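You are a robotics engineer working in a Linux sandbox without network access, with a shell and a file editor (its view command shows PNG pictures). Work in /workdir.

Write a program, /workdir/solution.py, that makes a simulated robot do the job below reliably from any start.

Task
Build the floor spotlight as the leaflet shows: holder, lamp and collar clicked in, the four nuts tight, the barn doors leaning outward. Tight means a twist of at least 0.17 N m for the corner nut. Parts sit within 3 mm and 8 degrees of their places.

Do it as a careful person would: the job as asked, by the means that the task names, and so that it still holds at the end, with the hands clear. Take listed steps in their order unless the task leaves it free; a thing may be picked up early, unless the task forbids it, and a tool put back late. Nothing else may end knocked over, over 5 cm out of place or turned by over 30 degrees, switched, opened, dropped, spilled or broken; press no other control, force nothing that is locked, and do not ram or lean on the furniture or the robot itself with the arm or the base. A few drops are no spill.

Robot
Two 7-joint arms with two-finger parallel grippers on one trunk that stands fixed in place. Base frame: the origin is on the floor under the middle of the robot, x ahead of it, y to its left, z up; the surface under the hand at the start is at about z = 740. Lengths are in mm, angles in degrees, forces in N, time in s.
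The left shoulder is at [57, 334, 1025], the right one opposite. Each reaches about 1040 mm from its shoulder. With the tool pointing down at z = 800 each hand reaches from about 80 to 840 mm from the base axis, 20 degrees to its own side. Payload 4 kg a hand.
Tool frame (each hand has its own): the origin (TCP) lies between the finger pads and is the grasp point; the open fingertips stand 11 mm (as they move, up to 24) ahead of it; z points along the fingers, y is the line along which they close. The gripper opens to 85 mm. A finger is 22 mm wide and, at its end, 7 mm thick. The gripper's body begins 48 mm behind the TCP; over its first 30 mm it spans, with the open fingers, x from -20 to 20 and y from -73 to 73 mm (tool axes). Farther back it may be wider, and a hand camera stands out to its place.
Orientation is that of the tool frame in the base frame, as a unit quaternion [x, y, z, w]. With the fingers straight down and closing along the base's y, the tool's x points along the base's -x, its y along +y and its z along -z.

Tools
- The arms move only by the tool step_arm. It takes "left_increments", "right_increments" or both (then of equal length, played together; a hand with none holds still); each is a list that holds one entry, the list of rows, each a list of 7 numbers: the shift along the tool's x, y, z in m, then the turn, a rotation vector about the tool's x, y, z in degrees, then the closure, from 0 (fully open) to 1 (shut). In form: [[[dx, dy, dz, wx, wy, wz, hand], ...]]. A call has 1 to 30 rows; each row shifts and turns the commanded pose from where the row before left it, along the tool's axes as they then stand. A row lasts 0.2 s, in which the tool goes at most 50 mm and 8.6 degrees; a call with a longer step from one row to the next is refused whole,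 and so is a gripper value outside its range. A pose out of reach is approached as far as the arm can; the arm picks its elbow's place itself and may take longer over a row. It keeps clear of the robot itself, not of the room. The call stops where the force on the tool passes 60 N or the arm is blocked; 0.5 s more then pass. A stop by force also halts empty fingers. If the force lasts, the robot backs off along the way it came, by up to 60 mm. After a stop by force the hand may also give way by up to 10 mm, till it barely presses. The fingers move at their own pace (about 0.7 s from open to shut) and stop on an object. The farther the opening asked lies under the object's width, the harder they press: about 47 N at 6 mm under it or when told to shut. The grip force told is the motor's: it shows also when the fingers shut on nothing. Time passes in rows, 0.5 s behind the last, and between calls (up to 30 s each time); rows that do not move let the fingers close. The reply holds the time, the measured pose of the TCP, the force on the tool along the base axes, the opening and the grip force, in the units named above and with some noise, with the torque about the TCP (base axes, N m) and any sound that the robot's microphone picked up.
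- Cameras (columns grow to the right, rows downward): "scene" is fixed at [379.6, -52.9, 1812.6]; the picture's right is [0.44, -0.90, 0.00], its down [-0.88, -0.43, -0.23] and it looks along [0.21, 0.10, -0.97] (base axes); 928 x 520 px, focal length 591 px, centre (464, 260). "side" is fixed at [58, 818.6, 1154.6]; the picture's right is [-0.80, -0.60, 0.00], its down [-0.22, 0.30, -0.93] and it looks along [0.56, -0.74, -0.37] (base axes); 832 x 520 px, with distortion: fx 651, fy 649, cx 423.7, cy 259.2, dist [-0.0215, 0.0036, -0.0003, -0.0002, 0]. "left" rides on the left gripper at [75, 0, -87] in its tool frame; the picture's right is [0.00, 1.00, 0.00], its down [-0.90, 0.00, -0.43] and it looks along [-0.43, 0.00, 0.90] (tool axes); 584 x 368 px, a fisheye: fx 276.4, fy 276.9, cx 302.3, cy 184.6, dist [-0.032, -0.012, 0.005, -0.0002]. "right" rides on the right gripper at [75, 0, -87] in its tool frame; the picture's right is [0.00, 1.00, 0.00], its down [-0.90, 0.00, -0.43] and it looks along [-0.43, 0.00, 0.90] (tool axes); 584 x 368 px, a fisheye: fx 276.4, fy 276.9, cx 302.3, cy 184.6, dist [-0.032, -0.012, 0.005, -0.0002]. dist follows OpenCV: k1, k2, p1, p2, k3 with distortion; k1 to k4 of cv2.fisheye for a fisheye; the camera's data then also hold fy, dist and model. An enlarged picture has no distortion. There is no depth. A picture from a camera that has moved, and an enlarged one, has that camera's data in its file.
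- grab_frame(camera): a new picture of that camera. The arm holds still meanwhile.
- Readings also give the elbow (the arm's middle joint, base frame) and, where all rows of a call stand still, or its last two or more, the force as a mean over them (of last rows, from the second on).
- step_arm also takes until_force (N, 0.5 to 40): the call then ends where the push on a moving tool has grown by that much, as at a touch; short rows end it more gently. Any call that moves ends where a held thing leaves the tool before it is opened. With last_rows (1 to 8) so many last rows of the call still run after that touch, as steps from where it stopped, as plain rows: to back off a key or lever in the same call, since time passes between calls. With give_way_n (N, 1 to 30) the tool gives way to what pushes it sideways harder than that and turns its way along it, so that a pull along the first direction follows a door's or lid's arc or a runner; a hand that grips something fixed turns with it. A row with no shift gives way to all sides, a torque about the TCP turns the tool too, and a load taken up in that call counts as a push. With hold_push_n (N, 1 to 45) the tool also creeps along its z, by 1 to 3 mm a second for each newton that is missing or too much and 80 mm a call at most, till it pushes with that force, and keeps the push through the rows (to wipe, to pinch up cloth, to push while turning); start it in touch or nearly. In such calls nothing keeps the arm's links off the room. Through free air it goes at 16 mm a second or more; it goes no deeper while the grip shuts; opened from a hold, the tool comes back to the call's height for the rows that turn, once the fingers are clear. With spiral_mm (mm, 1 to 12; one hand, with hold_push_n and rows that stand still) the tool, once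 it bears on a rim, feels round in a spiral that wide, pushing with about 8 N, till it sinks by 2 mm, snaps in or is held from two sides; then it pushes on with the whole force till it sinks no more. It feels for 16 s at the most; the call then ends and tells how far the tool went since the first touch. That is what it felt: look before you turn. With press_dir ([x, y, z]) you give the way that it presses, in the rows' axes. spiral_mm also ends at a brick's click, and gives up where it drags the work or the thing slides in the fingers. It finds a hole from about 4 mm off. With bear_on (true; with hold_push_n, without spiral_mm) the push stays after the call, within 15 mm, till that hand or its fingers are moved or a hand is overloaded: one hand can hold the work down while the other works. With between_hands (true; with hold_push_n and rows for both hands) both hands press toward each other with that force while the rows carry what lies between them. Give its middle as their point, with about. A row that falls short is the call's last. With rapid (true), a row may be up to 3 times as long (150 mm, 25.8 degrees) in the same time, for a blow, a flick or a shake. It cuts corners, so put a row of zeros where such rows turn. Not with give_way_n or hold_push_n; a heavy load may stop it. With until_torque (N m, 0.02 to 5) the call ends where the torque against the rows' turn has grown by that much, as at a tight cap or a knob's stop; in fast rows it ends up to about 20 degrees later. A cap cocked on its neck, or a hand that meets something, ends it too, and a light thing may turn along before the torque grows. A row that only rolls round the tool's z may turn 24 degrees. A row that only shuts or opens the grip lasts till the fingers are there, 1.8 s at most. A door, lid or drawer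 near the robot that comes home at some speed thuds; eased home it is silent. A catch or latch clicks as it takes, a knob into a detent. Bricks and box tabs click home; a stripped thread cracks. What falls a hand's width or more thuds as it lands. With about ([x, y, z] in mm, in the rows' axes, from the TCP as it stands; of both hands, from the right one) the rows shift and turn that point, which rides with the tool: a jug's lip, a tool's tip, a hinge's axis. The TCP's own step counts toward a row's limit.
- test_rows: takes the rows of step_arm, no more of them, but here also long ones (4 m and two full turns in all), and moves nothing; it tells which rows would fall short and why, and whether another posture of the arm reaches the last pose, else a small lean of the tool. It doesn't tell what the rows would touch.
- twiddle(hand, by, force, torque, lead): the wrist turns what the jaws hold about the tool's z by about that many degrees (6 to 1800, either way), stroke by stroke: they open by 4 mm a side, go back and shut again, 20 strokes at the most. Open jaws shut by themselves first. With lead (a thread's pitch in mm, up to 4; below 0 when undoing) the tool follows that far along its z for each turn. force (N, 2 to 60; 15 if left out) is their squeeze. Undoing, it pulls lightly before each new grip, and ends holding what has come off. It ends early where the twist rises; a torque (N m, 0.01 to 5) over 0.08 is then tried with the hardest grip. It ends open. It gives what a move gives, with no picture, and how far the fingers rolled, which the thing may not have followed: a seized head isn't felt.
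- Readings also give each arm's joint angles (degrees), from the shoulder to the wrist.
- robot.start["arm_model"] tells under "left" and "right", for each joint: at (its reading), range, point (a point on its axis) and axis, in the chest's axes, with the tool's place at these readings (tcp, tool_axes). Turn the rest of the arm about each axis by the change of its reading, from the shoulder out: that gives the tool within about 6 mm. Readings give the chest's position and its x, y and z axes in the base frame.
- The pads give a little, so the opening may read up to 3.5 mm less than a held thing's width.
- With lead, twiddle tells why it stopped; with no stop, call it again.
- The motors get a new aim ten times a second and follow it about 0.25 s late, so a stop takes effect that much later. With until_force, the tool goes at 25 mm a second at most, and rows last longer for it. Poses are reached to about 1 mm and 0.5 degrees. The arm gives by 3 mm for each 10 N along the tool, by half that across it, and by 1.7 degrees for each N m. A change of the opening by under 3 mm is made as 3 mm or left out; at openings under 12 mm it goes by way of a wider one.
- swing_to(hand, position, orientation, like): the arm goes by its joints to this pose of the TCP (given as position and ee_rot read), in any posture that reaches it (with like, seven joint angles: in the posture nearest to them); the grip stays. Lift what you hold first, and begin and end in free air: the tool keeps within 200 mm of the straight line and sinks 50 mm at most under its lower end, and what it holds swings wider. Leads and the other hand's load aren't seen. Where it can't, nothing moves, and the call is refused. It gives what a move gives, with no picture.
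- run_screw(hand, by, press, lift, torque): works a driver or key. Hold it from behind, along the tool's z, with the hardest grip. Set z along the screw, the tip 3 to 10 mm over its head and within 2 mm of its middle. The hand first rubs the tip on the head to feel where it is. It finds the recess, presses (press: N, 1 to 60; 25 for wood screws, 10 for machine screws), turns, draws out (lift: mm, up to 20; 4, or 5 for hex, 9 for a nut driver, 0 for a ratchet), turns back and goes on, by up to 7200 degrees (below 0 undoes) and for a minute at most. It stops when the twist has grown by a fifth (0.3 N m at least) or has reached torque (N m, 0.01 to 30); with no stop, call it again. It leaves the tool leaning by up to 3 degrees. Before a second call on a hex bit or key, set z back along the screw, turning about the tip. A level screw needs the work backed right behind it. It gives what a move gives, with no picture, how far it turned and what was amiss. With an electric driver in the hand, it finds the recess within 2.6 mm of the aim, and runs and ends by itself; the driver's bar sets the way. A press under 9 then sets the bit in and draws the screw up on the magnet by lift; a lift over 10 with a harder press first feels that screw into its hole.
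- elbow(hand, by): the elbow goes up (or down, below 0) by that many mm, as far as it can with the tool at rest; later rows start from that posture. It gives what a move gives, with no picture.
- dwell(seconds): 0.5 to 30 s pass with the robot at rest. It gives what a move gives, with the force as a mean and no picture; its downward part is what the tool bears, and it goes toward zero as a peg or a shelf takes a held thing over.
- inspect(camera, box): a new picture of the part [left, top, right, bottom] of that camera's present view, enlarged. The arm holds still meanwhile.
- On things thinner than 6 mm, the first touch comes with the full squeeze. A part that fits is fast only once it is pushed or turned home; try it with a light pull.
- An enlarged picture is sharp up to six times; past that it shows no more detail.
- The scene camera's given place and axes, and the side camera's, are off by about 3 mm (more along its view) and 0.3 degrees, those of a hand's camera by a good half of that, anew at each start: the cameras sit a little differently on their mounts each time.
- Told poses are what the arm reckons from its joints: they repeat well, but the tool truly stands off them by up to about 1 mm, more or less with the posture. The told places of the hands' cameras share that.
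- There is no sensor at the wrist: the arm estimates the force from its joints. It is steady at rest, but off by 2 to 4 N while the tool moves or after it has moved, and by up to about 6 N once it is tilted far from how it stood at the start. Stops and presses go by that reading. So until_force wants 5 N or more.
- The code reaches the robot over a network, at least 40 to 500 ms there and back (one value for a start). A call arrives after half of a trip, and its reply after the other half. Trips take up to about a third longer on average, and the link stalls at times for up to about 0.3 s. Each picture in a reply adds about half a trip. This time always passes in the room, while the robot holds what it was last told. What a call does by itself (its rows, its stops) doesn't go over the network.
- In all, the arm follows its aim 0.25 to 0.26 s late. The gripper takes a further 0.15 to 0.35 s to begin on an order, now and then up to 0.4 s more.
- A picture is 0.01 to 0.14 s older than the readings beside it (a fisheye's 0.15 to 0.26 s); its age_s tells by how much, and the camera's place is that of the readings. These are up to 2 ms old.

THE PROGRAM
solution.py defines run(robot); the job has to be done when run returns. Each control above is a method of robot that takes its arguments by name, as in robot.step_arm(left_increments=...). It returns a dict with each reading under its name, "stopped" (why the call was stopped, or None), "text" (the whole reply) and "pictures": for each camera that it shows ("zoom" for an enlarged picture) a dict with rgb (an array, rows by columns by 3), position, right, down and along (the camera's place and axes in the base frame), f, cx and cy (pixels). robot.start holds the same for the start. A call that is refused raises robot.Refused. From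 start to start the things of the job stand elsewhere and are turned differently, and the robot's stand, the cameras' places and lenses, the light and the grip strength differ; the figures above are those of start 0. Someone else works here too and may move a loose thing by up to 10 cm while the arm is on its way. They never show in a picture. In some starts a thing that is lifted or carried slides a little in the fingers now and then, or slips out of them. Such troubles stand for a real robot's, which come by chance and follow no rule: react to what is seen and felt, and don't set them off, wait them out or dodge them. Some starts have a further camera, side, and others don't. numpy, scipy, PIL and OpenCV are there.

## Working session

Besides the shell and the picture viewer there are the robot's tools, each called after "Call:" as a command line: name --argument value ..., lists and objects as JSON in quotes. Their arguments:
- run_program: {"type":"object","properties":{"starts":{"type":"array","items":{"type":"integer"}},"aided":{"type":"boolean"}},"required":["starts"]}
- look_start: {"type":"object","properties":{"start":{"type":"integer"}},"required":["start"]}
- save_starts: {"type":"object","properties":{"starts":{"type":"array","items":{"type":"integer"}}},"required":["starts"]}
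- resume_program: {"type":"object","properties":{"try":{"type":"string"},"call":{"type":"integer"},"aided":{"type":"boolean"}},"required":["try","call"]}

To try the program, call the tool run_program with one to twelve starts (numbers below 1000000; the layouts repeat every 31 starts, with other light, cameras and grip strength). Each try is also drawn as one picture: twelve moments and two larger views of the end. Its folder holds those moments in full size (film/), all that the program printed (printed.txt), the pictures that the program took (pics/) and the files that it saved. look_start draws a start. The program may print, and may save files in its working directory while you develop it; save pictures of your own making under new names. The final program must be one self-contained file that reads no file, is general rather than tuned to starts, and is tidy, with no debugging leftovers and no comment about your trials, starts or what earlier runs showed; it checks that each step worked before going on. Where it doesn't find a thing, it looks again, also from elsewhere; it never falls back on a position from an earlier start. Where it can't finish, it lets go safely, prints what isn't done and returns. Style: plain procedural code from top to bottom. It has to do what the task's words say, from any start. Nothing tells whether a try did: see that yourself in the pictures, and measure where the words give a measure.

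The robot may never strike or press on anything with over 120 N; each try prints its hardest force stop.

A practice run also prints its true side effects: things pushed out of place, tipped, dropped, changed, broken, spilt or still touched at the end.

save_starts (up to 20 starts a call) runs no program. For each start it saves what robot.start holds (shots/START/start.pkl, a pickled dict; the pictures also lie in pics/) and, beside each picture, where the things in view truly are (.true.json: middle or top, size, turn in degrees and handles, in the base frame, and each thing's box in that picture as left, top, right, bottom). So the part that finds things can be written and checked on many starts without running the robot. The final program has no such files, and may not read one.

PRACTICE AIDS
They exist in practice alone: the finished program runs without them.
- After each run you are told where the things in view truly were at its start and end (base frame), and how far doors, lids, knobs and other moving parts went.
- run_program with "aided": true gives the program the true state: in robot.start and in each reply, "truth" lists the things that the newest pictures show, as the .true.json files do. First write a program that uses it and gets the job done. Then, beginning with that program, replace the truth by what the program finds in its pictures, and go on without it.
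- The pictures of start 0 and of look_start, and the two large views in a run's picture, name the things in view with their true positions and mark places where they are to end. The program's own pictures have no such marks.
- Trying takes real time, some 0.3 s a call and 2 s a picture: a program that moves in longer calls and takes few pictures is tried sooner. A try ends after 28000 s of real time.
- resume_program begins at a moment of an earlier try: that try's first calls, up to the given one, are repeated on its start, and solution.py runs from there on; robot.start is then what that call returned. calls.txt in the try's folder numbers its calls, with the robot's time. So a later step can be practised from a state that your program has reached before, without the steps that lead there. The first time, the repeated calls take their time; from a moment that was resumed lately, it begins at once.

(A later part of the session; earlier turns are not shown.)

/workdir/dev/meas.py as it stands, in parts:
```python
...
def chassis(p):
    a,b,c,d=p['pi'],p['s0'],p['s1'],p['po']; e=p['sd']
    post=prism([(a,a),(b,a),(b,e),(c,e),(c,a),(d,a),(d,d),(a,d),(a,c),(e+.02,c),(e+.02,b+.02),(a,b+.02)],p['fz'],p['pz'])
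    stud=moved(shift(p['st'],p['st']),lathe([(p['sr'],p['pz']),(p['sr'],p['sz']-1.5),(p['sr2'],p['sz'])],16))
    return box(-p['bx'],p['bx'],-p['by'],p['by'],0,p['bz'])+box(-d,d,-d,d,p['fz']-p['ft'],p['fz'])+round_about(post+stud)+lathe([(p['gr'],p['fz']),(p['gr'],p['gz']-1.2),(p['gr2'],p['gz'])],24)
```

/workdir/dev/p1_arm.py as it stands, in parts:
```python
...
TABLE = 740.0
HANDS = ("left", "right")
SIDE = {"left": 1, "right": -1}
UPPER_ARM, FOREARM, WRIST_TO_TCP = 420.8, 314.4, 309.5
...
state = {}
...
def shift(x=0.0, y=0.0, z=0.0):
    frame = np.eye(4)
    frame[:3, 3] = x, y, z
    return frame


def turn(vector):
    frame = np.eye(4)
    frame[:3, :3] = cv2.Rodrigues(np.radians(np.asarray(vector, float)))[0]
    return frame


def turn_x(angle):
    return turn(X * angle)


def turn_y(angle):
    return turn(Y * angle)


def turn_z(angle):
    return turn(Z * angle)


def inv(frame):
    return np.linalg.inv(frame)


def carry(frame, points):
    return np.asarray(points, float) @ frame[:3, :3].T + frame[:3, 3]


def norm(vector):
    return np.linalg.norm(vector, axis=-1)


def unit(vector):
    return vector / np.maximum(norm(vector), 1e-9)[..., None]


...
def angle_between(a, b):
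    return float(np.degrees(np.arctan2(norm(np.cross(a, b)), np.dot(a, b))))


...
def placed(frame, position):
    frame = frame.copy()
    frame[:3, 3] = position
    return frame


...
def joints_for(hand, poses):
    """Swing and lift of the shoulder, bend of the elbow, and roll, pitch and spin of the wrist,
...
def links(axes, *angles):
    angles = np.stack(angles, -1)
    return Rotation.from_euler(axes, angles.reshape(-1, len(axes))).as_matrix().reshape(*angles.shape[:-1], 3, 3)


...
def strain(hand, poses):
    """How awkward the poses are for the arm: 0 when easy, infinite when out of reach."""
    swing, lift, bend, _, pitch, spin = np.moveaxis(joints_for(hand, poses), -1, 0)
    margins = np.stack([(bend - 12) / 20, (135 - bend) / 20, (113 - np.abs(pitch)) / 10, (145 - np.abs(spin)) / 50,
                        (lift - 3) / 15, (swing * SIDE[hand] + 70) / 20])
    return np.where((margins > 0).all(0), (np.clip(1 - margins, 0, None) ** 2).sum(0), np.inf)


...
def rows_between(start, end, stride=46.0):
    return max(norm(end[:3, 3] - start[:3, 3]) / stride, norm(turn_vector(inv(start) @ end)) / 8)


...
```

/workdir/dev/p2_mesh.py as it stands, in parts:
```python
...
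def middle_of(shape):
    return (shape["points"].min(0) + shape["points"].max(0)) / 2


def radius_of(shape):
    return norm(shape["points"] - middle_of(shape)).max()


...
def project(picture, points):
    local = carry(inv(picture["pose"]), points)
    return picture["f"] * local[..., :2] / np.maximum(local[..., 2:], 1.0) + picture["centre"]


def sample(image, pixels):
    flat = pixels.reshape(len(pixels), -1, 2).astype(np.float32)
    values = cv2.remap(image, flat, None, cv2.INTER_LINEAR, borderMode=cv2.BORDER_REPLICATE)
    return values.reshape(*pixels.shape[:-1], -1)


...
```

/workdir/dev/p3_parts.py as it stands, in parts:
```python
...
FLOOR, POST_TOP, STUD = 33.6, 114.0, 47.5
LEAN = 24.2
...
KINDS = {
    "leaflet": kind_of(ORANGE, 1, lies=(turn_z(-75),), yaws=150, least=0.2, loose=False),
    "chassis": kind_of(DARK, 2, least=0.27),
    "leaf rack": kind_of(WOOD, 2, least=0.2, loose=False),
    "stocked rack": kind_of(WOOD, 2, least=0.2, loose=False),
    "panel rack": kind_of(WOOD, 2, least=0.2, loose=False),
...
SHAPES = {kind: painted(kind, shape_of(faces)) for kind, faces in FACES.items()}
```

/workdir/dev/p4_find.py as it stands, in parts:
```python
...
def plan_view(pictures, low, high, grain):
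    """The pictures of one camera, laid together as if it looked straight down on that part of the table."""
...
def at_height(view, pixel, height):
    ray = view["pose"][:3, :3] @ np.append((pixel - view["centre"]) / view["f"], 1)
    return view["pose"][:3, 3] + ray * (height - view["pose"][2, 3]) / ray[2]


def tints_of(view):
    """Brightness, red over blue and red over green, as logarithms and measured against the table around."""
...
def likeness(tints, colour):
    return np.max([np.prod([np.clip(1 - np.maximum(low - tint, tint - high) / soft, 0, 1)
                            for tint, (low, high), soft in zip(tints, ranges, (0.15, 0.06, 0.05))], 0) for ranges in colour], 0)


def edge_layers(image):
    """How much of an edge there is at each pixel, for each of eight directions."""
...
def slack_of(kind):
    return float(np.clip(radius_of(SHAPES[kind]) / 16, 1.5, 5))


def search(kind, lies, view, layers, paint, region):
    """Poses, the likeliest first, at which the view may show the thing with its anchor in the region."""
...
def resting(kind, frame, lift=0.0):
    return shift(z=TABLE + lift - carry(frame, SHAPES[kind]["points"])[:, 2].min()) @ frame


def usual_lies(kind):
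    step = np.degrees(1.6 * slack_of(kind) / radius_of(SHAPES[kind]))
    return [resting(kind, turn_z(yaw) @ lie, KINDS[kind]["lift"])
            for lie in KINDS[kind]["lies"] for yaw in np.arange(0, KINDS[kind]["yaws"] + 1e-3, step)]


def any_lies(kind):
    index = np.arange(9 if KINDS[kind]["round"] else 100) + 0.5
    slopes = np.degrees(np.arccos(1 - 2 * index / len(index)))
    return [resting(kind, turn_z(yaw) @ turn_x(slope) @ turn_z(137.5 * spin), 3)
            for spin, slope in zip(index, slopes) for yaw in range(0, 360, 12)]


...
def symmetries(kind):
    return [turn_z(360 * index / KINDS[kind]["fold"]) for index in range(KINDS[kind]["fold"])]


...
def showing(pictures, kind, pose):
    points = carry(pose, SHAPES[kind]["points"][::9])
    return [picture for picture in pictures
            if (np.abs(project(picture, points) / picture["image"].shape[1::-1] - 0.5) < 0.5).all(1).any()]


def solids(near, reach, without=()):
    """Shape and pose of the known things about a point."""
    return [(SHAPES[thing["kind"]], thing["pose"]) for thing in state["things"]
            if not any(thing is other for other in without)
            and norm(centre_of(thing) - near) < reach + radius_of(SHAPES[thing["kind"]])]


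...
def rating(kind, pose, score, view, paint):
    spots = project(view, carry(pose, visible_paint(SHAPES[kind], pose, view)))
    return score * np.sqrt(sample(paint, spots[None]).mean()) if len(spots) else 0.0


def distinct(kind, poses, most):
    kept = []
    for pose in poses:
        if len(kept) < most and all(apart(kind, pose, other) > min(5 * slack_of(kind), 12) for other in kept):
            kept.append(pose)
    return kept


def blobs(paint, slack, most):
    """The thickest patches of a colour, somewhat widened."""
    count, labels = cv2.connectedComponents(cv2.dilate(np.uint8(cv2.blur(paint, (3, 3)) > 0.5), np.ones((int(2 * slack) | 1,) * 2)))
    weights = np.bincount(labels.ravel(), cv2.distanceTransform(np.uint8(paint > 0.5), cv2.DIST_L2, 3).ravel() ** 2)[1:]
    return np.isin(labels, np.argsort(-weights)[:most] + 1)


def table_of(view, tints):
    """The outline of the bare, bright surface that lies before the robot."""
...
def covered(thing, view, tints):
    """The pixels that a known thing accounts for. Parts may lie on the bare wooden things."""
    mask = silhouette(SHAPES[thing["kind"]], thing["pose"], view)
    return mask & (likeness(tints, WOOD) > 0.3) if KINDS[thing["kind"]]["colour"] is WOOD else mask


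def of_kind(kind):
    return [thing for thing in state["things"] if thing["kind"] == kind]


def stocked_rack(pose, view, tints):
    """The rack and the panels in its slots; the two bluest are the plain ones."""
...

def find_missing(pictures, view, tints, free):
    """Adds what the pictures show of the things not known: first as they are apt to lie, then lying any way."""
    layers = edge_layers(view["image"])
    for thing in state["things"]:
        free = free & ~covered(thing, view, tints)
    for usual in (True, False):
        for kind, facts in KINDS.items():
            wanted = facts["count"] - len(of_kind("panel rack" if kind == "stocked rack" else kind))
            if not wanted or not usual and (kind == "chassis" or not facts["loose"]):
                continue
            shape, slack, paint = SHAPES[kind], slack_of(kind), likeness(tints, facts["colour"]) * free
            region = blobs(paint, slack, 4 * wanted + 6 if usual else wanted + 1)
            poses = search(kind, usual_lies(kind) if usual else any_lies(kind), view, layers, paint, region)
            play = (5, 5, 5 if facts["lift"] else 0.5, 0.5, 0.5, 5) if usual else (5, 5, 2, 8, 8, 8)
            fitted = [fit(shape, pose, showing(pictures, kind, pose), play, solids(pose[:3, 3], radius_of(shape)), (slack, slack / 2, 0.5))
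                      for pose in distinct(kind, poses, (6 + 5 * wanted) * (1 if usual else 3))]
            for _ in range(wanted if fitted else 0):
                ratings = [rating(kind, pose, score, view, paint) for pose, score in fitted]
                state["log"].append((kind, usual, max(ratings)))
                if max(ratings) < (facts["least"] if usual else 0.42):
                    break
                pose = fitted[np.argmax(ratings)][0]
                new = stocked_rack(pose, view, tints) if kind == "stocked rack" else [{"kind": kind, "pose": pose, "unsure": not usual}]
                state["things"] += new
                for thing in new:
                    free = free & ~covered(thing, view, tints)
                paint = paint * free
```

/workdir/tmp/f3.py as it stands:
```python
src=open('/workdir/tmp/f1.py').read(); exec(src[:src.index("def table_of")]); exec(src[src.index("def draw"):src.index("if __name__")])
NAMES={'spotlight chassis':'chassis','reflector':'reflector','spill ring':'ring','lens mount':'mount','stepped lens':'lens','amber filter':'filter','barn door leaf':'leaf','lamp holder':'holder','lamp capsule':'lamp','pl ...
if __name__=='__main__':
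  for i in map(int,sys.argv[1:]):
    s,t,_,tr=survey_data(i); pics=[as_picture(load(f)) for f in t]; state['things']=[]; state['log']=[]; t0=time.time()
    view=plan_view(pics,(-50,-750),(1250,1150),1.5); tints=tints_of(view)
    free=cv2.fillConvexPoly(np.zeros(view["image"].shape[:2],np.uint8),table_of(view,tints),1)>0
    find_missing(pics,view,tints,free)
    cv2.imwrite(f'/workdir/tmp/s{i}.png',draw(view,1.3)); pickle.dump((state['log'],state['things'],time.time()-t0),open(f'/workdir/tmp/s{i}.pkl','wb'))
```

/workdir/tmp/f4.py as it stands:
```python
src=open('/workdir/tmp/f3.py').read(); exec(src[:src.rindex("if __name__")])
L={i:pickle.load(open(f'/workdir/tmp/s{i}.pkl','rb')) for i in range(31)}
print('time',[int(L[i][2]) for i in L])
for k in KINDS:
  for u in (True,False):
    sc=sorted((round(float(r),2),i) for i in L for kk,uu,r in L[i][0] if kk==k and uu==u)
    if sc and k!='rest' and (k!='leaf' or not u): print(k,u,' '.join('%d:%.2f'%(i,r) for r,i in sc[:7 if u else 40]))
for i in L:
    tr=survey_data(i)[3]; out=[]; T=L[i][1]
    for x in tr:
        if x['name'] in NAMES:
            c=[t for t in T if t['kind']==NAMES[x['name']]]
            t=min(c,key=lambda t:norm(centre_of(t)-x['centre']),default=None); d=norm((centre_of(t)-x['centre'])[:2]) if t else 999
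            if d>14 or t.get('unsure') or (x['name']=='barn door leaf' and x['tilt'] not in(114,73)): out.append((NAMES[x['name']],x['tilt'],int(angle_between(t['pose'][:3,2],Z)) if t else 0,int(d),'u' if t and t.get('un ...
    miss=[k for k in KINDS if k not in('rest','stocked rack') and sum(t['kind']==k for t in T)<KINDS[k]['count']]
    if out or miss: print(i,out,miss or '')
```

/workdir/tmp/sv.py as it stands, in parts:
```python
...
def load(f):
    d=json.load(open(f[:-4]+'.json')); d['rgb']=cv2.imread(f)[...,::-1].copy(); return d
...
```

View /workdir/tmp/m.png

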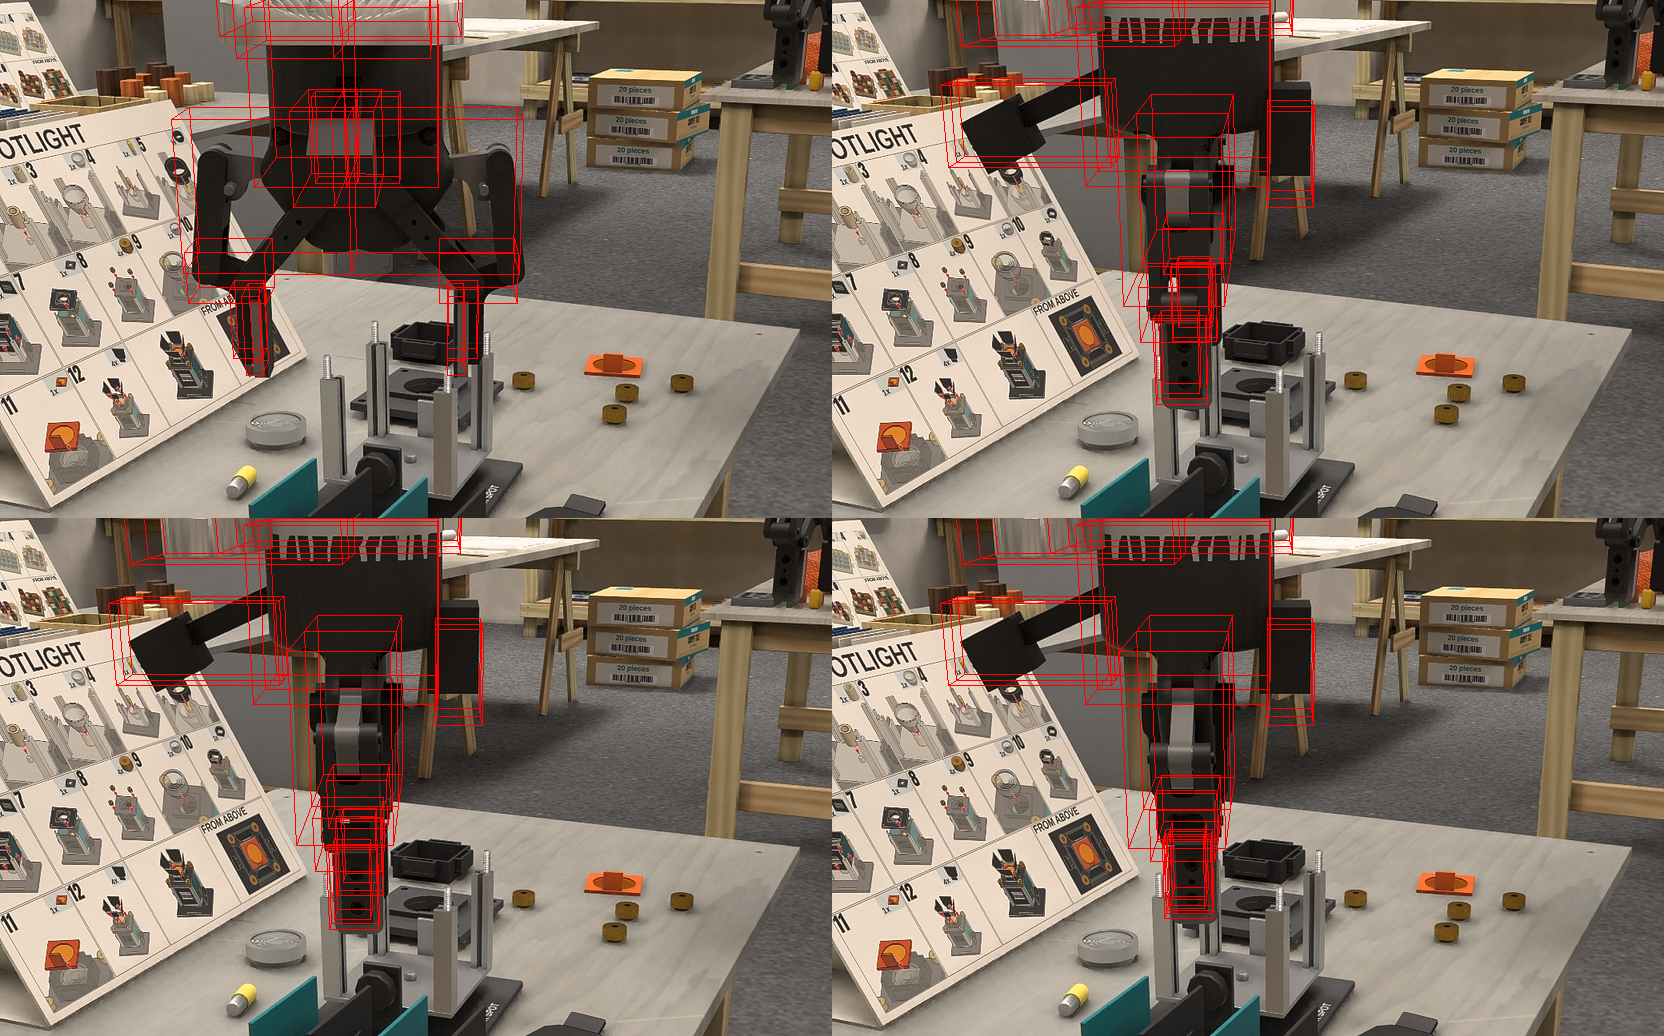

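```bash
cd /workdir && cat > dev/p5_plan.py <<'E'


# ---------------------------------------------------------------- the hand and the room it needs

def tip_of(width):
    """How far the fingertips stand ahead of the TCP."""
    return float(np.interp(width, (0, 12, 25, 40, 60, 85), (24.1, 24.4, 24.1, 22.8, 19.3, 11.3)))


def opening_for(width):
    return float(np.clip(width + 8, 13, 85))


def hand_boxes(narrow, wide):
    """Low and high corners of boxes that hold the +y half of the hand at any opening from narrow to wide."""
    tip, near, far = tip_of(narrow), narrow / 2, wide / 2
    return np.float32([((-11, near, tip - 37.5), (11, far + 7.5, tip)),
                       ((-8, near + 3, tip - 40), (8, far + 13.5, tip - 7)),
                       ((-15, near - 4, tip - 58), (15, far + 32, tip - 35)),
                       ((-22, -20, -105), (22, max(65, far + 33), tip - 49)),
                       ((-42, -20, -150), (42, 42, -76)),
                       ((30, -20, -120), (106, 20, -74)),
                       ((-61, -20, -110), (-37, 24, -64)),
                       ((-55, -20, -360), (55, 55, -128)),
                       ((0, -20, -205), (92, 42, -128))])


def hand_points(boxes, counts):
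    """A lattice of points in each box of both halves of the hand."""
    points = np.vstack([np.stack(np.meshgrid(*np.linspace(low, high, counts).T), -1).reshape(-1, 3) for low, high in boxes])
    return np.vstack([points, points * (1, -1, 1)])


def room(pose, boxes, points):
    """The gap (mm, 25 at most) between the points and the hand at the pose, or on its way there along its z."""
    local = (points - np.float32(pose[:3, 3])) @ np.float32(pose[:3, :3])
    x, y, z = local[(local[:, 2] < 50) & (local[:, 2] > -380) & (np.abs(local[:, 1]) < 100)].T
    low, high, y = boxes[:, 0, :, None], boxes[:, 1, :, None], np.abs(y)
    outside = np.maximum(np.maximum(low[:, 0] - x, x - high[:, 0]), np.maximum(low[:, 1] - y, y - high[:, 1]))
    return float(np.maximum(outside, z - high[:, 2]).min(initial=25))


def surface(kind):
    return np.vstack([SHAPES[kind]["points"], SHAPES[kind]["skin"]])


def obstacles(near, without=()):
    """Points on the known things: all of those near the point, and a share of those farther off."""
    points = np.vstack([carry(thing["pose"], surface(thing["kind"])) for thing in state["things"]
                        if thing["kind"] != "held" and not any(thing is other for other in without)])
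    distance, share = norm(points - near), np.arange(len(points))
    return np.float32(points[(distance < 60) | (distance < 130) & (share % 3 == 0) | (points[:, 2] > TABLE + 35) & (share % 9 == 0)])


def arm_room(hand, pose, points):
    """The gap between the points and the forearm."""
    swing, lift = np.radians(joints_for(hand, pose)[:2])
    elbow = state["shoulder"][hand] + UPPER_ARM * links("ZY", swing, lift)[:, 2]
    forearm = pose[:3, 3] - WRIST_TO_TCP * pose[:3, 2] - elbow
    part = np.clip((points - elbow) @ forearm / (forearm @ forearm), 0, 1)
    return norm(points - elbow - part[:, None] * forearm).min() - 65


# ---------------------------------------------------------------- ways to grip each part

def both_ends(low, high, dips):
    return [((0, 0, high), Y, -Z, dips), ((0, 0, low), Y, Z, dips)]


BLADE, BLADE_NORMAL = turn_x(-LEAN)[:3, 2], turn_x(-LEAN)[:3, 1]
CHORD = unit(BLADE * 44.6 + Z * 15.7)
PANEL_PINCHES = [((x, 0, 79), Y, -Z, (12, 18)) for x in (-24, 0, 24)] \
    + [((side * 42.3, 0, 45), Y, -side * X, (18,)) for side in (-1, 1)] + [((0, 0, 39.5), Z, Y, (0.9,))]

# A pinch: a point, the line along which the fingers close, the way in, and how far past the point the pads may dip.
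PINCHES = {
    "chassis": [((45, side * 45, 60), Y, -X, (8,)) for side in (-1, 1)] + [((side * 45, 45, 60), X, -Y, (8,)) for side in (-1, 1)],
    "holder": both_ends(0, 24, (9, 14, 20)) + [((0, 0, 12), Y, X, (6, 11))],
    "reflector": both_ends(21.5, 30, (8, 12, 17)) + [((0, 0, 26), Y, X, (10,))],
    "ring": both_ends(3.8, 20, (9, 13, 18)) + [((0, 0, 12), Y, X, (10,))],
    "lens": both_ends(7, 19, (7, 10.5, 16)) + [((0, 0, 13), Y, X, (10,))],
    "nut": both_ends(4, 14, (7.4, 10, 13)) + [((0, 0, 9), Y, X, (6, 10))],
    "lamp": both_ends(0, 38, (12, 17)) + [((0, 0, z), Y, X, (3.5, 5.8)) for z in (-1, 30)],
    "louvred panel": PANEL_PINCHES,
    "plain panel": PANEL_PINCHES,
    "mount": [((0, 0, 13.7), Y, -Z, (5.1,))],
    "collar": both_ends(8, 24.6, (9, 15)) + [((side * 36, 0, 24.6), Y, -Z, (10,)) for side in (-1, 1)] + [((0, 0, 14), Y, X, (10,))],
    "filter": [((0, -25.5, 24), across, -Z, (10, 15)) for across in (X, Y)]
    + [((0, 4, 2), X, way * Z, (1.3, 5)) for way in (-1, 1)],
    "leaf": [((0, 0.8, -11), X, way * BLADE_NORMAL, (1.8, 2.8, 4.2, 5.6, 9)) for way in (-1, 1)]
    + [((0, 0.8, -15.7), across, Z, (12,)) for across in (X, Y)]
    + [(BLADE * 44.6 + X * x, BLADE_NORMAL, -BLADE, (14, 22)) for x in (-20, 0, 20)]
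    + [(BLADE * 29 + X * side * 31, BLADE_NORMAL, -side * X, (14, 22)) for side in (-1, 1)]
    + [(BLADE * 20 - Z * 8, CHORD, way * np.cross(X, CHORD), (1.5, 3, 6)) for way in (-1, 1)],
}


def grip_at(kind, tip):
    """The grip that results with the middle of the fingertips at that frame of the part, or None."""
    points = carry(inv(tip), surface(kind))
    inside = np.minimum(11 - np.abs(points[:, 0]), np.minimum(-points[:, 2], points[:, 2] + 37.5))
    between_pads = (inside > 0) & (np.abs(points[:, 1]) < (12 if kind == "chassis" else 60))
    if not between_pads.any():
        return None
    low, high = points[between_pads, 1].min(), points[between_pads, 1].max()
    centres, spreads = [], []
    for face in (low, high):
        weights = np.clip(inside / 2.5, 0, 1) * (np.abs(points[:, 1] - face) < 0.45) + 1e-9
        centres.append(np.average(points, 0, weights))
        spreads.append(np.sqrt(weights @ norm(points - centres[-1]) ** 2 / weights.sum()) * np.sqrt(weights.max()))
    width, spread = high - low, min(spreads)
    frame = tip @ shift(0, (low + high) / 2, -tip_of(width))
    if not 2 < width < 82.5 or spread < 0.9 or norm((centres[0] - centres[1])[::2]) > 3 + 0.15 * width \
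            or room(frame, hand_boxes(width + 1.2, opening_for(width)), surface(kind)) < 0.4:
        return None
    lever = norm(carry(tip, np.mean(centres, 0)) - SHAPES[kind]["skin"].mean(0))
    return {"frame": frame, "width": width, "cost": (2 + lever / 10) / spread + (0.4 if width > 78 else 0)}


def grips_of(kind):
    """All the grips on a part: the tool's frame in the part's frame, the width, and a cost for a weak hold."""
    if kind not in state["grips"]:
        grips = []
        for point, across, inward, dips in PINCHES[kind]:
            pinch = shift(*point)
            pinch[:3, :3] = np.c_[np.cross(across, inward), across, inward]
            for lean in (0, 8, -8, 17, -17, 30, -30, 45, -45, 60, -60):
                for dip in dips:
                    tips = [pinch @ shift(aside, 0, dip - 11 * abs(np.sin(np.radians(lean)))) @ turn_y(lean) for aside in (0, 3, -3, 6, -6)]
                    found = [grip for grip in (grip_at(kind, tip) for tip in tips) if grip]
                    if found:
                        best = min(found, key=lambda grip: round(grip["cost"], 1))
                        grips += [best, {**best, "frame": best["frame"] @ turn_z(180)}]
        state["grips"][kind] = grips
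    return state["grips"][kind]


def likes(kind):
    """The turns that leave a part looking the same."""
    return [turn_z(yaw) for yaw in range(0, 360, 15)] if KINDS[kind]["round"] else symmetries(kind)


def ways_to_hold(kind, poses, grips, without, rise, lean=65, hands=HANDS):
    """For each hand and grip that can hold the part at one of the poses and lift it by rise, the best way, cheapest first."""
    poses, ways = np.array(poses), []
    points = obstacles(carry(poses[0], middle_of(SHAPES[kind])), without)
    tall = points[points[:, 2] > TABLE + 60]
    for index, grip in enumerate(grips):
        boxes, tools = hand_boxes(grip["width"], opening_for(grip["width"])), poses @ grip["frame"]
        leans = np.degrees(np.arccos(np.clip(-tools[:, 2, 2], -1, 1)))
        fits = (leans <= lean) & ((hand_points(boxes, 2) @ tools[:, 2, :3].T + tools[:, 2, 3]).min(0) > TABLE + 0.45)
        gaps = {}
        for hand in hands if fits.any() else ():
            costs = np.where(fits, (leans / 50) ** 2, np.inf) + np.max([strain(hand, tools), strain(hand, tools @ shift(z=-30)), strain(hand, shift(z=rise) @ tools)], 0)
            best = {"cost": np.inf}
            for at in np.argsort(costs):
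                if costs[at] >= best["cost"] - 0.2:
                    break
                if at not in gaps:
                    gaps[at] = room(tools[at], boxes, points)
                    gaps[at] = min(gaps[at], room(shift(z=18) @ tools[at], boxes, points)) if gaps[at] > 0.8 and leans[at] > 3 else gaps[at]
                if gaps[at] > 0.8 and costs[at] + 3 / gaps[at] < best["cost"] and arm_room(hand, tools[at], tall) > 0:
                    best = {"cost": costs[at] + 3 / gaps[at], "hand": hand, "grip": grip, "index": index, "pose": poses[at], "gap": gaps[at]}
            ways += [best] if best["cost"] < np.inf else []
    return sorted(ways, key=lambda way: way["cost"] + way["grip"]["cost"])


# ---------------------------------------------------------------- getting a part from one grip into another

def other_than(hand):
    return HANDS[hand == "left"]


def hands_apart(first, second):
    """The gap between two hands with these grips on one part."""
    boxes = [hand_boxes(grip["width"], opening_for(grip["width"])) for grip in (first, second)]
    points = np.float32(np.vstack([hand_points(boxes[0][:3], 5), hand_points(boxes[0][3:], 4)]))
    relative = inv(first["frame"]) @ second["frame"]
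    return min(room(relative, boxes[1][:2], points), room(relative, boxes[1][2:], points) - 8)


MEETING_TURNS = np.array([placed(turn(vector), (0, 0, 0)) for vector in Rotation.random(1500, 1).as_rotvec(degrees=True)])


def meeting(kind, giver, given, taken):
    """The cost and the pose of a part in the air at which both hands can have it in their grips."""
    taker, best = other_than(giver), (np.inf, None)
    for spot in state["meeting spots"]:
        poses = shift(*spot) @ MEETING_TURNS @ shift(*-middle_of(SHAPES[kind]))
        tools = {giver: poses @ given["frame"], taker: poses @ taken["frame"]}
        costs = sum(np.maximum(strain(hand, tools[hand]), strain(hand, tools[hand] @ shift(z=-80)))
                    + np.where(tools[hand][:, 2, 2] < 0.1, 0.5 * (1 + SIDE[hand] * tools[hand][:, 1, 2]), np.inf) for hand in HANDS)
        costs[tools["right"][:, 1, 2] - tools["left"][:, 1, 2] < 0.8] = np.inf
        points = obstacles(spot)
        for at in np.argsort(costs)[:6]:
            if costs[at] < best[0] and all(room(tools[hand][at] @ shift(z=z), hand_boxes(0, 85), points) > 20 for hand in HANDS for z in (0, -80)):
                best = costs[at], poses[at]
    return best


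def varied(ways, most):
    """The cheapest ways that differ from each other."""
    kept = []
    for way in ways:
        if len(kept) < most and all(way["hand"] != other["hand"] or rows_between(way["grip"]["frame"], other["grip"]["frame"], 4) > 2.4 for other in kept):
            kept.append(way)
    return kept


def handover(kind, firsts, seconds):
    """The cheapest passing of a part from one of the first ways to hold it to one of the second."""
    pairs = [(first["cost"] + first["grip"]["cost"] + second["cost"] + second["grip"]["cost"], first, second, like)
             for first in firsts for second in seconds if first["hand"] != second["hand"] for like in likes(kind)[::2 if KINDS[kind]["round"] else 1]]
    best, tries = {"cost": np.inf}, 0
    for cost, first, second, like in sorted(pairs, key=lambda pair: pair[0]):
        taken = {**second["grip"], "frame": like @ second["grip"]["frame"]}
        if cost + 1 >= best["cost"] or tries > 60:
            break
        if angle_between(first["grip"]["frame"][:3, 2], taken["frame"][:3, 2]) > 55 and (gap := hands_apart(first["grip"], taken)) > 3:
            tries += 1
            strained, pose = meeting(kind, first["hand"], first["grip"], taken)
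            if cost + strained + 6 / gap < best["cost"]:
                best = {"cost": cost + strained + 6 / gap, "first": first, "taken": taken, "meeting": pose}
    return best


def free_spots(kind, without):
    """Places on the table with room for the part and a hand, the roomiest first."""
    points = np.vstack([carry(thing["pose"], surface(thing["kind"])[::12]) for thing in state["things"]
                        if not any(thing is other for other in without)])[:, :2]
    spots = [(x, y) for x in range(300, 800, 20) for y in range(-400, 700, 20)]
    spaces = [min(norm(points - spot).min(), cv2.pointPolygonTest(state["table"], spot, True)) - radius_of(SHAPES[kind]) for spot in spots]
    return [(spot, space) for spot, space in sorted(zip(spots, spaces), key=lambda item: -item[1]) if space > 12]


def relay(thing, firsts, seconds):
    """The cheapest way to set the part down where one of the second ways to hold it can take it up again."""
    kind, options, best = thing["kind"], [], {"cost": np.inf}
    lies = np.array([resting(kind, turn_z(yaw) @ lie) for lie in KINDS[kind]["lies"] for yaw in range(0, 360, 15)])
    spots = free_spots(kind, [thing])
    if not spots or "panel" in kind:
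        return best
    poses = np.array([shift(*spot) @ lies for spot, _ in spots])
    crowding = np.array([15 / min(space, 70) for _, space in spots])[:, None]
    after = np.min([strain(way["hand"], shift(z=40) @ poses @ way["grip"]["frame"]) + way["cost"] + way["grip"]["cost"] for way in seconds[:4]], 0)
    after = after.min(1, keepdims=True) if KINDS[kind]["round"] else after
    for first in firsts[:6]:
        costs = strain(first["hand"], shift(z=40) @ poses @ first["grip"]["frame"]) + after + crowding
        options += [(costs[at].min() + first["cost"] + first["grip"]["cost"], first, poses[at][costs[at] < costs[at].min() + 0.7])
                    for at in np.argsort(costs.min(1))[:12] if costs[at].min() < np.inf]
    for cost, first, places in sorted(options, key=lambda option: option[0]):
        if cost >= best["cost"]:
            break
        for way in ways_to_hold(kind, places, [first["grip"]], [thing], 40, hands=[first["hand"]]):
            again = ways_to_hold(kind, [way["pose"] @ like for like in likes(kind)], [second["grip"] for second in seconds[:4]],
                                 [thing], 40, hands={second["hand"] for second in seconds[:4]})
            if again and cost + 3 / way["gap"] + 3 / again[0]["gap"] < best["cost"]:
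                best = {"cost": cost + 3 / way["gap"] + 3 / again[0]["gap"], "first": first, "down": way}
    return best


def route(thing, firsts, lasts):
    """How to get the part from one of the first ways to hold it into one of the last: straight, by way of the table,
    or from hand to hand."""
    kind, ends = thing["kind"], {(way["hand"], way["index"]): way for way in lasts}
    routes = [{"cost": way["cost"] + way["grip"]["cost"] + ends[key]["cost"], "first": way, "last": ends[key]}
              for way in firsts if (key := (way["hand"], way["index"])) in ends] + [{"cost": np.inf}]
    firsts, lasts = varied(firsts, 24), varied(lasts, 24)
    for extra, planner in ((3, lambda: relay(thing, firsts, lasts)), (5, lambda: handover(kind, firsts, lasts)),
                           (9, lambda: handover(kind, firsts, go_betweens(kind, lasts)))):
        if firsts and lasts and min(option["cost"] for option in routes) > extra + 2.5:
            option = planner()
            routes.append({**option, "cost": option["cost"] + extra})
    return min(routes, key=lambda option: option["cost"])


def go_betweens(kind, lasts):
    """Ways to hold the part from which the other hand can take it in one of the last ways."""
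    ways = [{"hand": hand, "grip": grip, "cost": 0} for grip in sorted(grips_of(kind), key=lambda grip: grip["cost"])
            for hand in {other_than(way["hand"]) for way in lasts}]
    onward = [(way, handover(kind, [way], lasts[:6])["cost"]) for way in varied(ways, 60)]
    return [{**way, "cost": cost - way["grip"]["cost"]} for way, cost in onward if cost < np.inf]
E
python3 - <<'E'
s=open('/workdir/dev/p3_parts.py').read()
s+='''
# The steps of the leaflet: each part with its place on the chassis.
STEPS = [("holder", [shift(z=FLOOR)]), ("reflector", [shift(z=FLOOR)]), ("lamp", [shift(z=FLOOR + 13)]), ("ring", [shift(z=FLOOR + 26.2)]),
         ("louvred panel", [turn_z(yaw) @ shift(0, 45.05, FLOOR) for yaw in (0, 180)]),
         ("plain panel", [turn_z(yaw) @ shift(0, 45.05, FLOOR) for yaw in (90, 270)]),
         ("mount", [shift(z=POST_TOP)]), ("nut", [turn_z(yaw) @ shift(STUD, STUD, POST_TOP + 7.8) for yaw in (0, 90, 180, 270)]),
         ("lens", [shift(z=POST_TOP + 6.7)]), ("collar", [shift(z=POST_TOP + 7.8)]), ("filter", [shift(z=POST_TOP + 25.7)]),
         ("leaf", [turn_z(yaw) @ shift(0, 34.55, POST_TOP + 33.5) for yaw in (0, 90, 180, 270)])]
'''
open('/workdir/dev/p3_parts.py','w').write(s)
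s=open('/workdir/dev/p4_find.py').read()
a=s.index("def find_missing")
s=s[:a]+'''def find_missing(pictures, view, tints, free, usual, least=None):
    """Adds what the free part of the view shows of the things not known: as they are apt to lie, or lying any way."""
    layers = edge_layers(view["image"])
    for thing in state["things"]:
        free = free & ~covered(thing, view, tints)
    for kind, facts in KINDS.items():
        wanted = facts["count"] - len(of_kind("panel rack" if kind == "stocked rack" else kind))
        if not wanted or least and not facts["loose"] or kind == "chassis" and not usual:
            continue
        shape, slack, paint = SHAPES[kind], slack_of(kind), likeness(tints, facts["colour"]) * free
        region = blobs(paint, slack, 4 * wanted + 6 if usual else wanted + 1)
        poses = search(kind, usual_lies(kind) if usual else any_lies(kind), view, layers, paint, region)
        play = (5, 5, 5 if facts["lift"] else 0.5, 0.5, 0.5, 5) if usual else (5, 5, 2, 8, 8, 8)
        fitted = [fit(shape, pose, showing(pictures, kind, pose), play, solids(pose[:3, 3], radius_of(shape)), (slack, slack / 2, 0.5))
                  for pose in distinct(kind, poses, (6 + 5 * wanted) * (1 if usual else 3))]
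        fitted = [item for item in fitted if all(kind != other or norm(item[0][:3, 3] - place) > 25 for other, place in state["refuted"])]
        for _ in range(wanted if fitted else 0):
            ratings = [rating(kind, pose, score, view, paint) for pose, score in fitted]
            state["log"].append((kind, usual, max(ratings)))
            if max(ratings) < (least or facts["least"]):
                break
            pose = fitted[np.argmax(ratings)][0]
            new = stocked_rack(pose, view, tints) if kind == "stocked rack" else [{"kind": kind, "pose": pose, "unsure": bool(least)}]
            state["things"] += new
            for thing in new:
                free = free & ~covered(thing, view, tints)
            paint = paint * free


def within(outline, view, margin=0):
    """The pixels that show the inside of an outline on the table, widened by the margin, but not the leaflet's shadow."""
    pixels = np.int32(project(view, np.c_[outline, np.full(len(outline), TABLE)]))
    mask = cv2.fillConvexPoly(np.zeros(view["image"].shape[:2], np.uint8), pixels, 1)
    mask = cv2.dilate(mask, np.ones((int(2 * margin / view["grain"]) | 1,) * 2)) * (view["image"].max(2) > 0)
    for leaflet in of_kind("leaflet"):
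        shadow = np.int32(project(view, carry(leaflet["pose"], [(-8, -220, 0), (-8, 220, 0), (900, 320, 0), (900, -320, 0)])))
        cv2.fillConvexPoly(mask, shadow, 0)
    return mask > 0


def missing():
    return [kind for kind, facts in KINDS.items() if facts["loose"] and len(of_kind(kind)) < facts["count"]]


def read_table(pictures, view):
    """Seeks what is missing in ever less usual places and poses."""
    tints = tints_of(view)
    if "table" not in state:
        state["table"] = np.float32([at_height(view, pixel, TABLE)[:2] for pixel in table_of(view, tints)])
    for margin, usual, least in ((0, True, None), (0, False, 0.5), (50, True, 0.45)):
        if missing() or not least:
            find_missing(pictures, view, tints, within(state["table"], view, margin), usual, least)
'''
s=s.replace('''    return score * np.sqrt(sample(paint, spots[None]).mean()) if len(spots) else 0.0
''','''    if len(spots) < 3:
        return 0.0
    narrow = min(cv2.minAreaRect(np.float32(spots))[1]) * view["grain"]
    return score * np.sqrt(sample(paint, spots[None]).mean() * (min(1, narrow / 16) if kind == "leaf" else 1))
''')
open('/workdir/dev/p4_find.py','w').write(s)
s=open('/workdir/tmp/f3.py').read()
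a=s.index("    view=plan_view"); b=s.index("    cv2.imwrite")
s=s[:a]+"    view=plan_view(pics,(-50,-750),(1100,1150),1.5); state['refuted']=[]; state.pop('table',0); read_table(pics,view)\n"+s[b:]
s=s.replace("time.time()-t0)","time.time()-t0,state['table'])")
open('/workdir/tmp/f3.py','w').write(s)
E
export OMP_NUM_THREADS=1 OPENBLAS_NUM_THREADS=1; time (timeout 550 python3 tmp/f3.py $(seq 0 15) & timeout 550 python3 tmp/f3.py $(seq 16 30); wait); python3 tmp/f4.py | grep -v True
```

```text
time [7, 7, 19, 7, 8, 10, 8, 9, 10, 12, 7, 7, 11, 7, 10, 8, 34, 12, 7, 6, 6, 10, 11, 9, 7, 9, 11, 9, 7, 7, 7]
ring False 16:0.61
leaf False 2:0.40 17:0.41 16:0.47 9:0.58 8:0.68 17:0.69 5:0.72 9:0.72 14:0.72 26:0.72 12:0.73 25:0.74 26:0.75 27:0.75 7:0.76 12:0.77 23:0.78 6:0.80 21:0.82 22:0.82 5:0.83
2 [('leaf', 109, 73, 3, 'u')] 
5 [('leaf', 67, 66, 3, 'u'), ('leaf', 106, 105, 3, 'u')] 
6 [('leaf', 68, 67, 5, 'u')] 
7 [('leaf', 102, 103, 0, 'u')] 
8 [('leaf', 114, 106, 12, 'u')] 
9 [('leaf', 44, 42, 13, 'u'), ('leaf', 114, 112, 11, 'u'), ('leaf', 67, 72, 7, '')] 
10 [('leaf', 116, 114, 1, '')] 
12 [('leaf', 106, 118, 12, 'u'), ('leaf', 67, 67, 5, 'u')] 
14 [('leaf', 118, 118, 12, 'u')] 
16 [('ring', 0, 103, 470, 'u'), ('leaf', 114, 114, 328, '')] ['leaf']
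17 [('leaf', 111, 118, 11, 'u'), ('leaf', 2, 118, 145, 'u')] ['leaf']
19 [('leaf', 111, 114, 7, '')] 
20 [('leaf', 104, 73, 4, ''), ('leaf', 79, 73, 6, '')] 
21 [('leaf', 106, 105, 4, 'u')] 
22 [('leaf', 67, 66, 1, 'u')] 
23 [('leaf', 51, 52, 9, 'u')] 
25 [('leaf', 106, 106, 4, 'u')] 
26 [('leaf', 114, 107, 14, 'u'), ('leaf', 101, 99, 10, 'u')] 
27 [('leaf', 96, 94, 2, 'u')] 
29 [('leaf', 67, 72, 7, '')] ['block']
real	2m42.360s
user	5m3.830s
sys	0m7.813s
```

```bash
cd /workdir
cat > tmp/g1.py <<'E'
for f in ('p1_arm','p2_mesh','p3_parts','p4_find','p5_plan','dbg'): exec(open(f'/workdir/dev/{f}.py').read())
import sys
state['grips']={}; state['shoulder']={h:np.array([60,330*SIDE[h],1024.8]) for h in HANDS}
def setup(i):
    _,state['things'],_,state['table']=pickle.load(open(f'/workdir/tmp/s{i}.pkl','rb'))
    state['meeting spots']=[np.array([x,y,960.]) for x in (430,520) for y in (-80,80)]
def desc(r):
    if r['cost']==np.inf: return 'NONE'
    f=r['first']; t=angle_between((f['pose']@f['grip']['frame'])[:3,2],-Z)
    return '%s%s%.0f/w%.0f/g%.0f/c%.0f'%(f['hand'][0],'D' if 'last' in r else 'R' if 'down' in r else 'H' if r['cost']<14 else 'HH',t,f['grip']['width'],f['gap'],r['cost'])
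if __name__=='__main__':
  t0=time.time()
  for k in PINCHES: grips_of(k)
  print({k:len(v) for k,v in state['grips'].items()},time.time()-t0)
  for i in map(int,sys.argv[1:]):
    setup(i); ch=of_kind('chassis')[0]; out=[]; t0=time.time()
    for kind,seats in STEPS:
        for seat in seats:
            c=[t for t in of_kind(kind) if not t.get('home')]
            if not c: continue
            t=c[0]; S=ch['pose']@seat
            lasts=ways_to_hold(kind,[S@l for l in likes(kind)],grips_of(kind),[t],max(25,TABLE+145-S[2,3]),1 if kind=='nut' else 65)
            firsts=ways_to_hold(kind,[t['pose']@l for l in likes(kind)],grips_of(kind),[t],40)
            r=route(t,firsts,lasts)
            out.append(kind[:4]+':'+(desc(r) if lasts and firsts else 'NOSEAT' if firsts else 'NOPICK'))
            t['pose']=S; t['home']=True
    print(i,[int(norm((ch['pose'][:3,3]-state['shoulder'][h])[:2])) for h in HANDS],' '.join(out),int(time.time()-t0),flush=True)
E
export OMP_NUM_THREADS=1 OPENBLAS_NUM_THREADS=1; time (timeout 550 python3 tmp/g1.py 0 2 & timeout 550 python3 tmp/g1.py 3 5; wait)
```

```text
{'chassis': 44, 'holder': 176, 'reflector': 154, 'ring': 154, 'lens': 154, 'nut': 176, 'lamp': 172, 'louvred panel': 180, 'plain panel': 180, 'mount': 22, 'collar': 148, 'filter': 176, 'leaf': 560} 2.605022668838501
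3 [455, 822] hold:lD8/w24/g25/c1 refl:lD0/w56/g18/c1 lamp:NOPICK ring:lD0/w56/g24/c1 louv:lD0/w3/g17/c1 louv:lD0/w3/g17/c1 plai:lD0/w3/g25/c1 plai:lD0/w3/g25/c1 moun:lD1/w58/g23/c1 nut:lD0/w22/g25/c1 nut:lD0/w22/g25/c1 nut:lD0/w22/g25/c1 nut:lD0/w22/g25/c1 lens:lD0/w54/g25/c2 coll:lD17/w82/g25/c1 filt:lD0/w4/g25/c2 leaf:lH8/w30/g11/c8 leaf:NOPICK leaf:lH8/w30/g25/c14 leaf:lHH0/w30/g25/c15 13
{'chassis': 44, 'holder': 176, 'reflector': 154, 'ring': 154, 'lens': 154, 'nut': 176, 'lamp': 172, 'louvred panel': 180, 'plain panel': 180, 'mount': 22, 'collar': 148, 'filter': 176, 'leaf': 560} 2.695547580718994
0 [612, 719] hold:lD0/w24/g12/c1 refl:lD0/w56/g25/c1 lamp:lH0/w13/g16/c8 ring:lR30/w56/g7/c6 louv:lD0/w3/g17/c1 louv:lD0/w3/g17/c1 plai:lD0/w3/g25/c1 plai:lD0/w3/g25/c1 moun:rD8/w58/g25/c1 nut:rD0/w22/g24/c2 nut:rD0/w22/g25/c1 nut:rR0/w22/g19/c5 nut:lD0/w22/g25/c1 lens:lD17/w54/g15/c2 coll:rD17/w82/g25/c2 filt:rD17/w20/g25/c2 leaf:lH8/w30/g13/c8 leaf:lH8/w30/g6/c8 leaf:lH8/w30/g19/c14 leaf:lH8/w30/g25/c8 17
5 [721, 742] hold:lR30/w24/g25/c6 refl:lD8/w56/g19/c1 lamp:lH8/w13/g25/c8 ring:lR60/w56/g25/c7 louv:lD8/w3/g14/c1 louv:lD30/w3/g13/c3 plai:lD17/w3/g24/c1 plai:lD8/w3/g25/c1 moun:rD17/w58/g13/c1 nut:lD0/w22/g21/c1 nut:rD0/w22/g25/c1 nut:NOSEAT nut:NOSEAT lens:lD17/w54/g19/c2 coll:rD17/w82/g25/c2 filt:rD17/w20/g25/c2 leaf:lH8/w30/g25/c8 leaf:NOPICK leaf:rH8/w30/g25/c10 leaf:lH27/w30/g5/c10 12
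2 [620, 692] hold:lD0/w24/g8/c2 refl:lD0/w56/g25/c1 lamp:lH8/w13/g25/c8 ring:lD17/w56/g25/c2 louv:lD0/w3/g17/c1 louv:lD0/w3/g17/c1 plai:lD0/w3/g25/c1 plai:lD0/w3/g25/c1 moun:lD0/w58/g25/c1 nut:rR0/w22/g25/c5 nut:rD0/w22/g25/c2 nut:rD0/w22/g25/c1 nut:lD0/w22/g16/c2 lens:lD0/w54/g25/c2 coll:rD8/w82/g25/c1 filt:lD0/w4/g25/c2 leaf:lH8/w30/g2/c10 leaf:lH8/w30/g13/c8 leaf:lH1/w30/g2/c10 leaf:lH1/w30/g5/c10 15
real	0m36.584s
user	1m4.037s
sys	0m1.624s
```

```bash
cd /workdir && export OMP_NUM_THREADS=1 OPENBLAS_NUM_THREADS=1; (timeout 550 python3 tmp/g1.py $(seq 0 15) > tmp/a.txt & timeout 550 python3 tmp/g1.py $(seq 16 30) > tmp/b.txt; wait); cat tmp/a.txt tmp/b.txt | python3 -c "
import sys,re
for l in sys.stdin:
    if l[0]=='{': continue
    w=l.split(); print(*w[:3],*[x for x in w[3:-1] if 'NO' in x or re.search(r'/g[0-2]/',x) or re.search(r'[DRH](45|6\d)',x) or (x[:4] not in('leaf','lamp') and 'H' in x) or int(x.split('/c')[-1])>16],w[-1])
"
```

```text
0 [612, 719] 19
1 [617, 562] lamp:rHH60/w15/g2/c17 leaf:NOPICK 18
2 [620, 692] leaf:lH8/w30/g2/c10 leaf:lH1/w30/g2/c10 15
3 [455, 822] lamp:NOPICK leaf:NOPICK 12
4 [471, 753] leaf:NONE 14
5 [721, 742] ring:lR60/w56/g25/c7 nut:NOSEAT nut:NOSEAT leaf:NOPICK 12
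6 [592, 721] leaf:lH8/w30/g2/c9 14
7 [645, 613] lamp:NOPICK 12
8 [673, 780] lamp:NOPICK nut:NOSEAT 14
9 [529, 722] leaf:NOPICK 14
10 [575, 734] lamp:lH17/w13/g2/c10 leaf:NOPICK leaf:NONE 16
11 [640, 574] 16
12 [604, 715] 16
13 [540, 792] 18
14 [651, 651] 14
15 [571, 610] lamp:lHH45/w15/g4/c16 18
16 [405, 883] ring:rH37/w56/g25/c8 leaf:NOPICK 13
17 [591, 763] lamp:lH8/w13/g2/c10 filt:rD45/w4/g25/c4 leaf:NONE 14
18 [682, 651] ring:lR45/w56/g25/c6 nut:NOSEAT leaf:NOPICK 14
19 [751, 677] lamp:NOPICK nut:NOSEAT nut:NOSEAT leaf:NOSEAT leaf:NOPICK 11
20 [703, 607] lamp:rHH45/w15/g2/c16 leaf:NOPICK 15
21 [764, 685] nut:NOSEAT nut:NOSEAT leaf:NOSEAT 12
22 [725, 655] nut:NOSEAT filt:rD8/w4/g2/c3 leaf:NOPICK leaf:lH22/w59/g2/c13 12
23 [601, 606] lamp:NONE leaf:NOPICK 14
24 [723, 675] nut:NOSEAT leaf:NOPICK leaf:lH45/w30/g2/c11 leaf:NOPICK leaf:NONE 10
25 [638, 598] lamp:lHH45/w15/g8/c15 leaf:NONE leaf:lH45/w30/g16/c10 14
26 [590, 732] leaf:NONE 13
27 [449, 690] leaf:lH8/w30/g2/c9 15
28 [619, 655] lamp:NOPICK 13
29 [684, 555] 13
30 [544, 798] coll:rD45/w82/g17/c3 18
```

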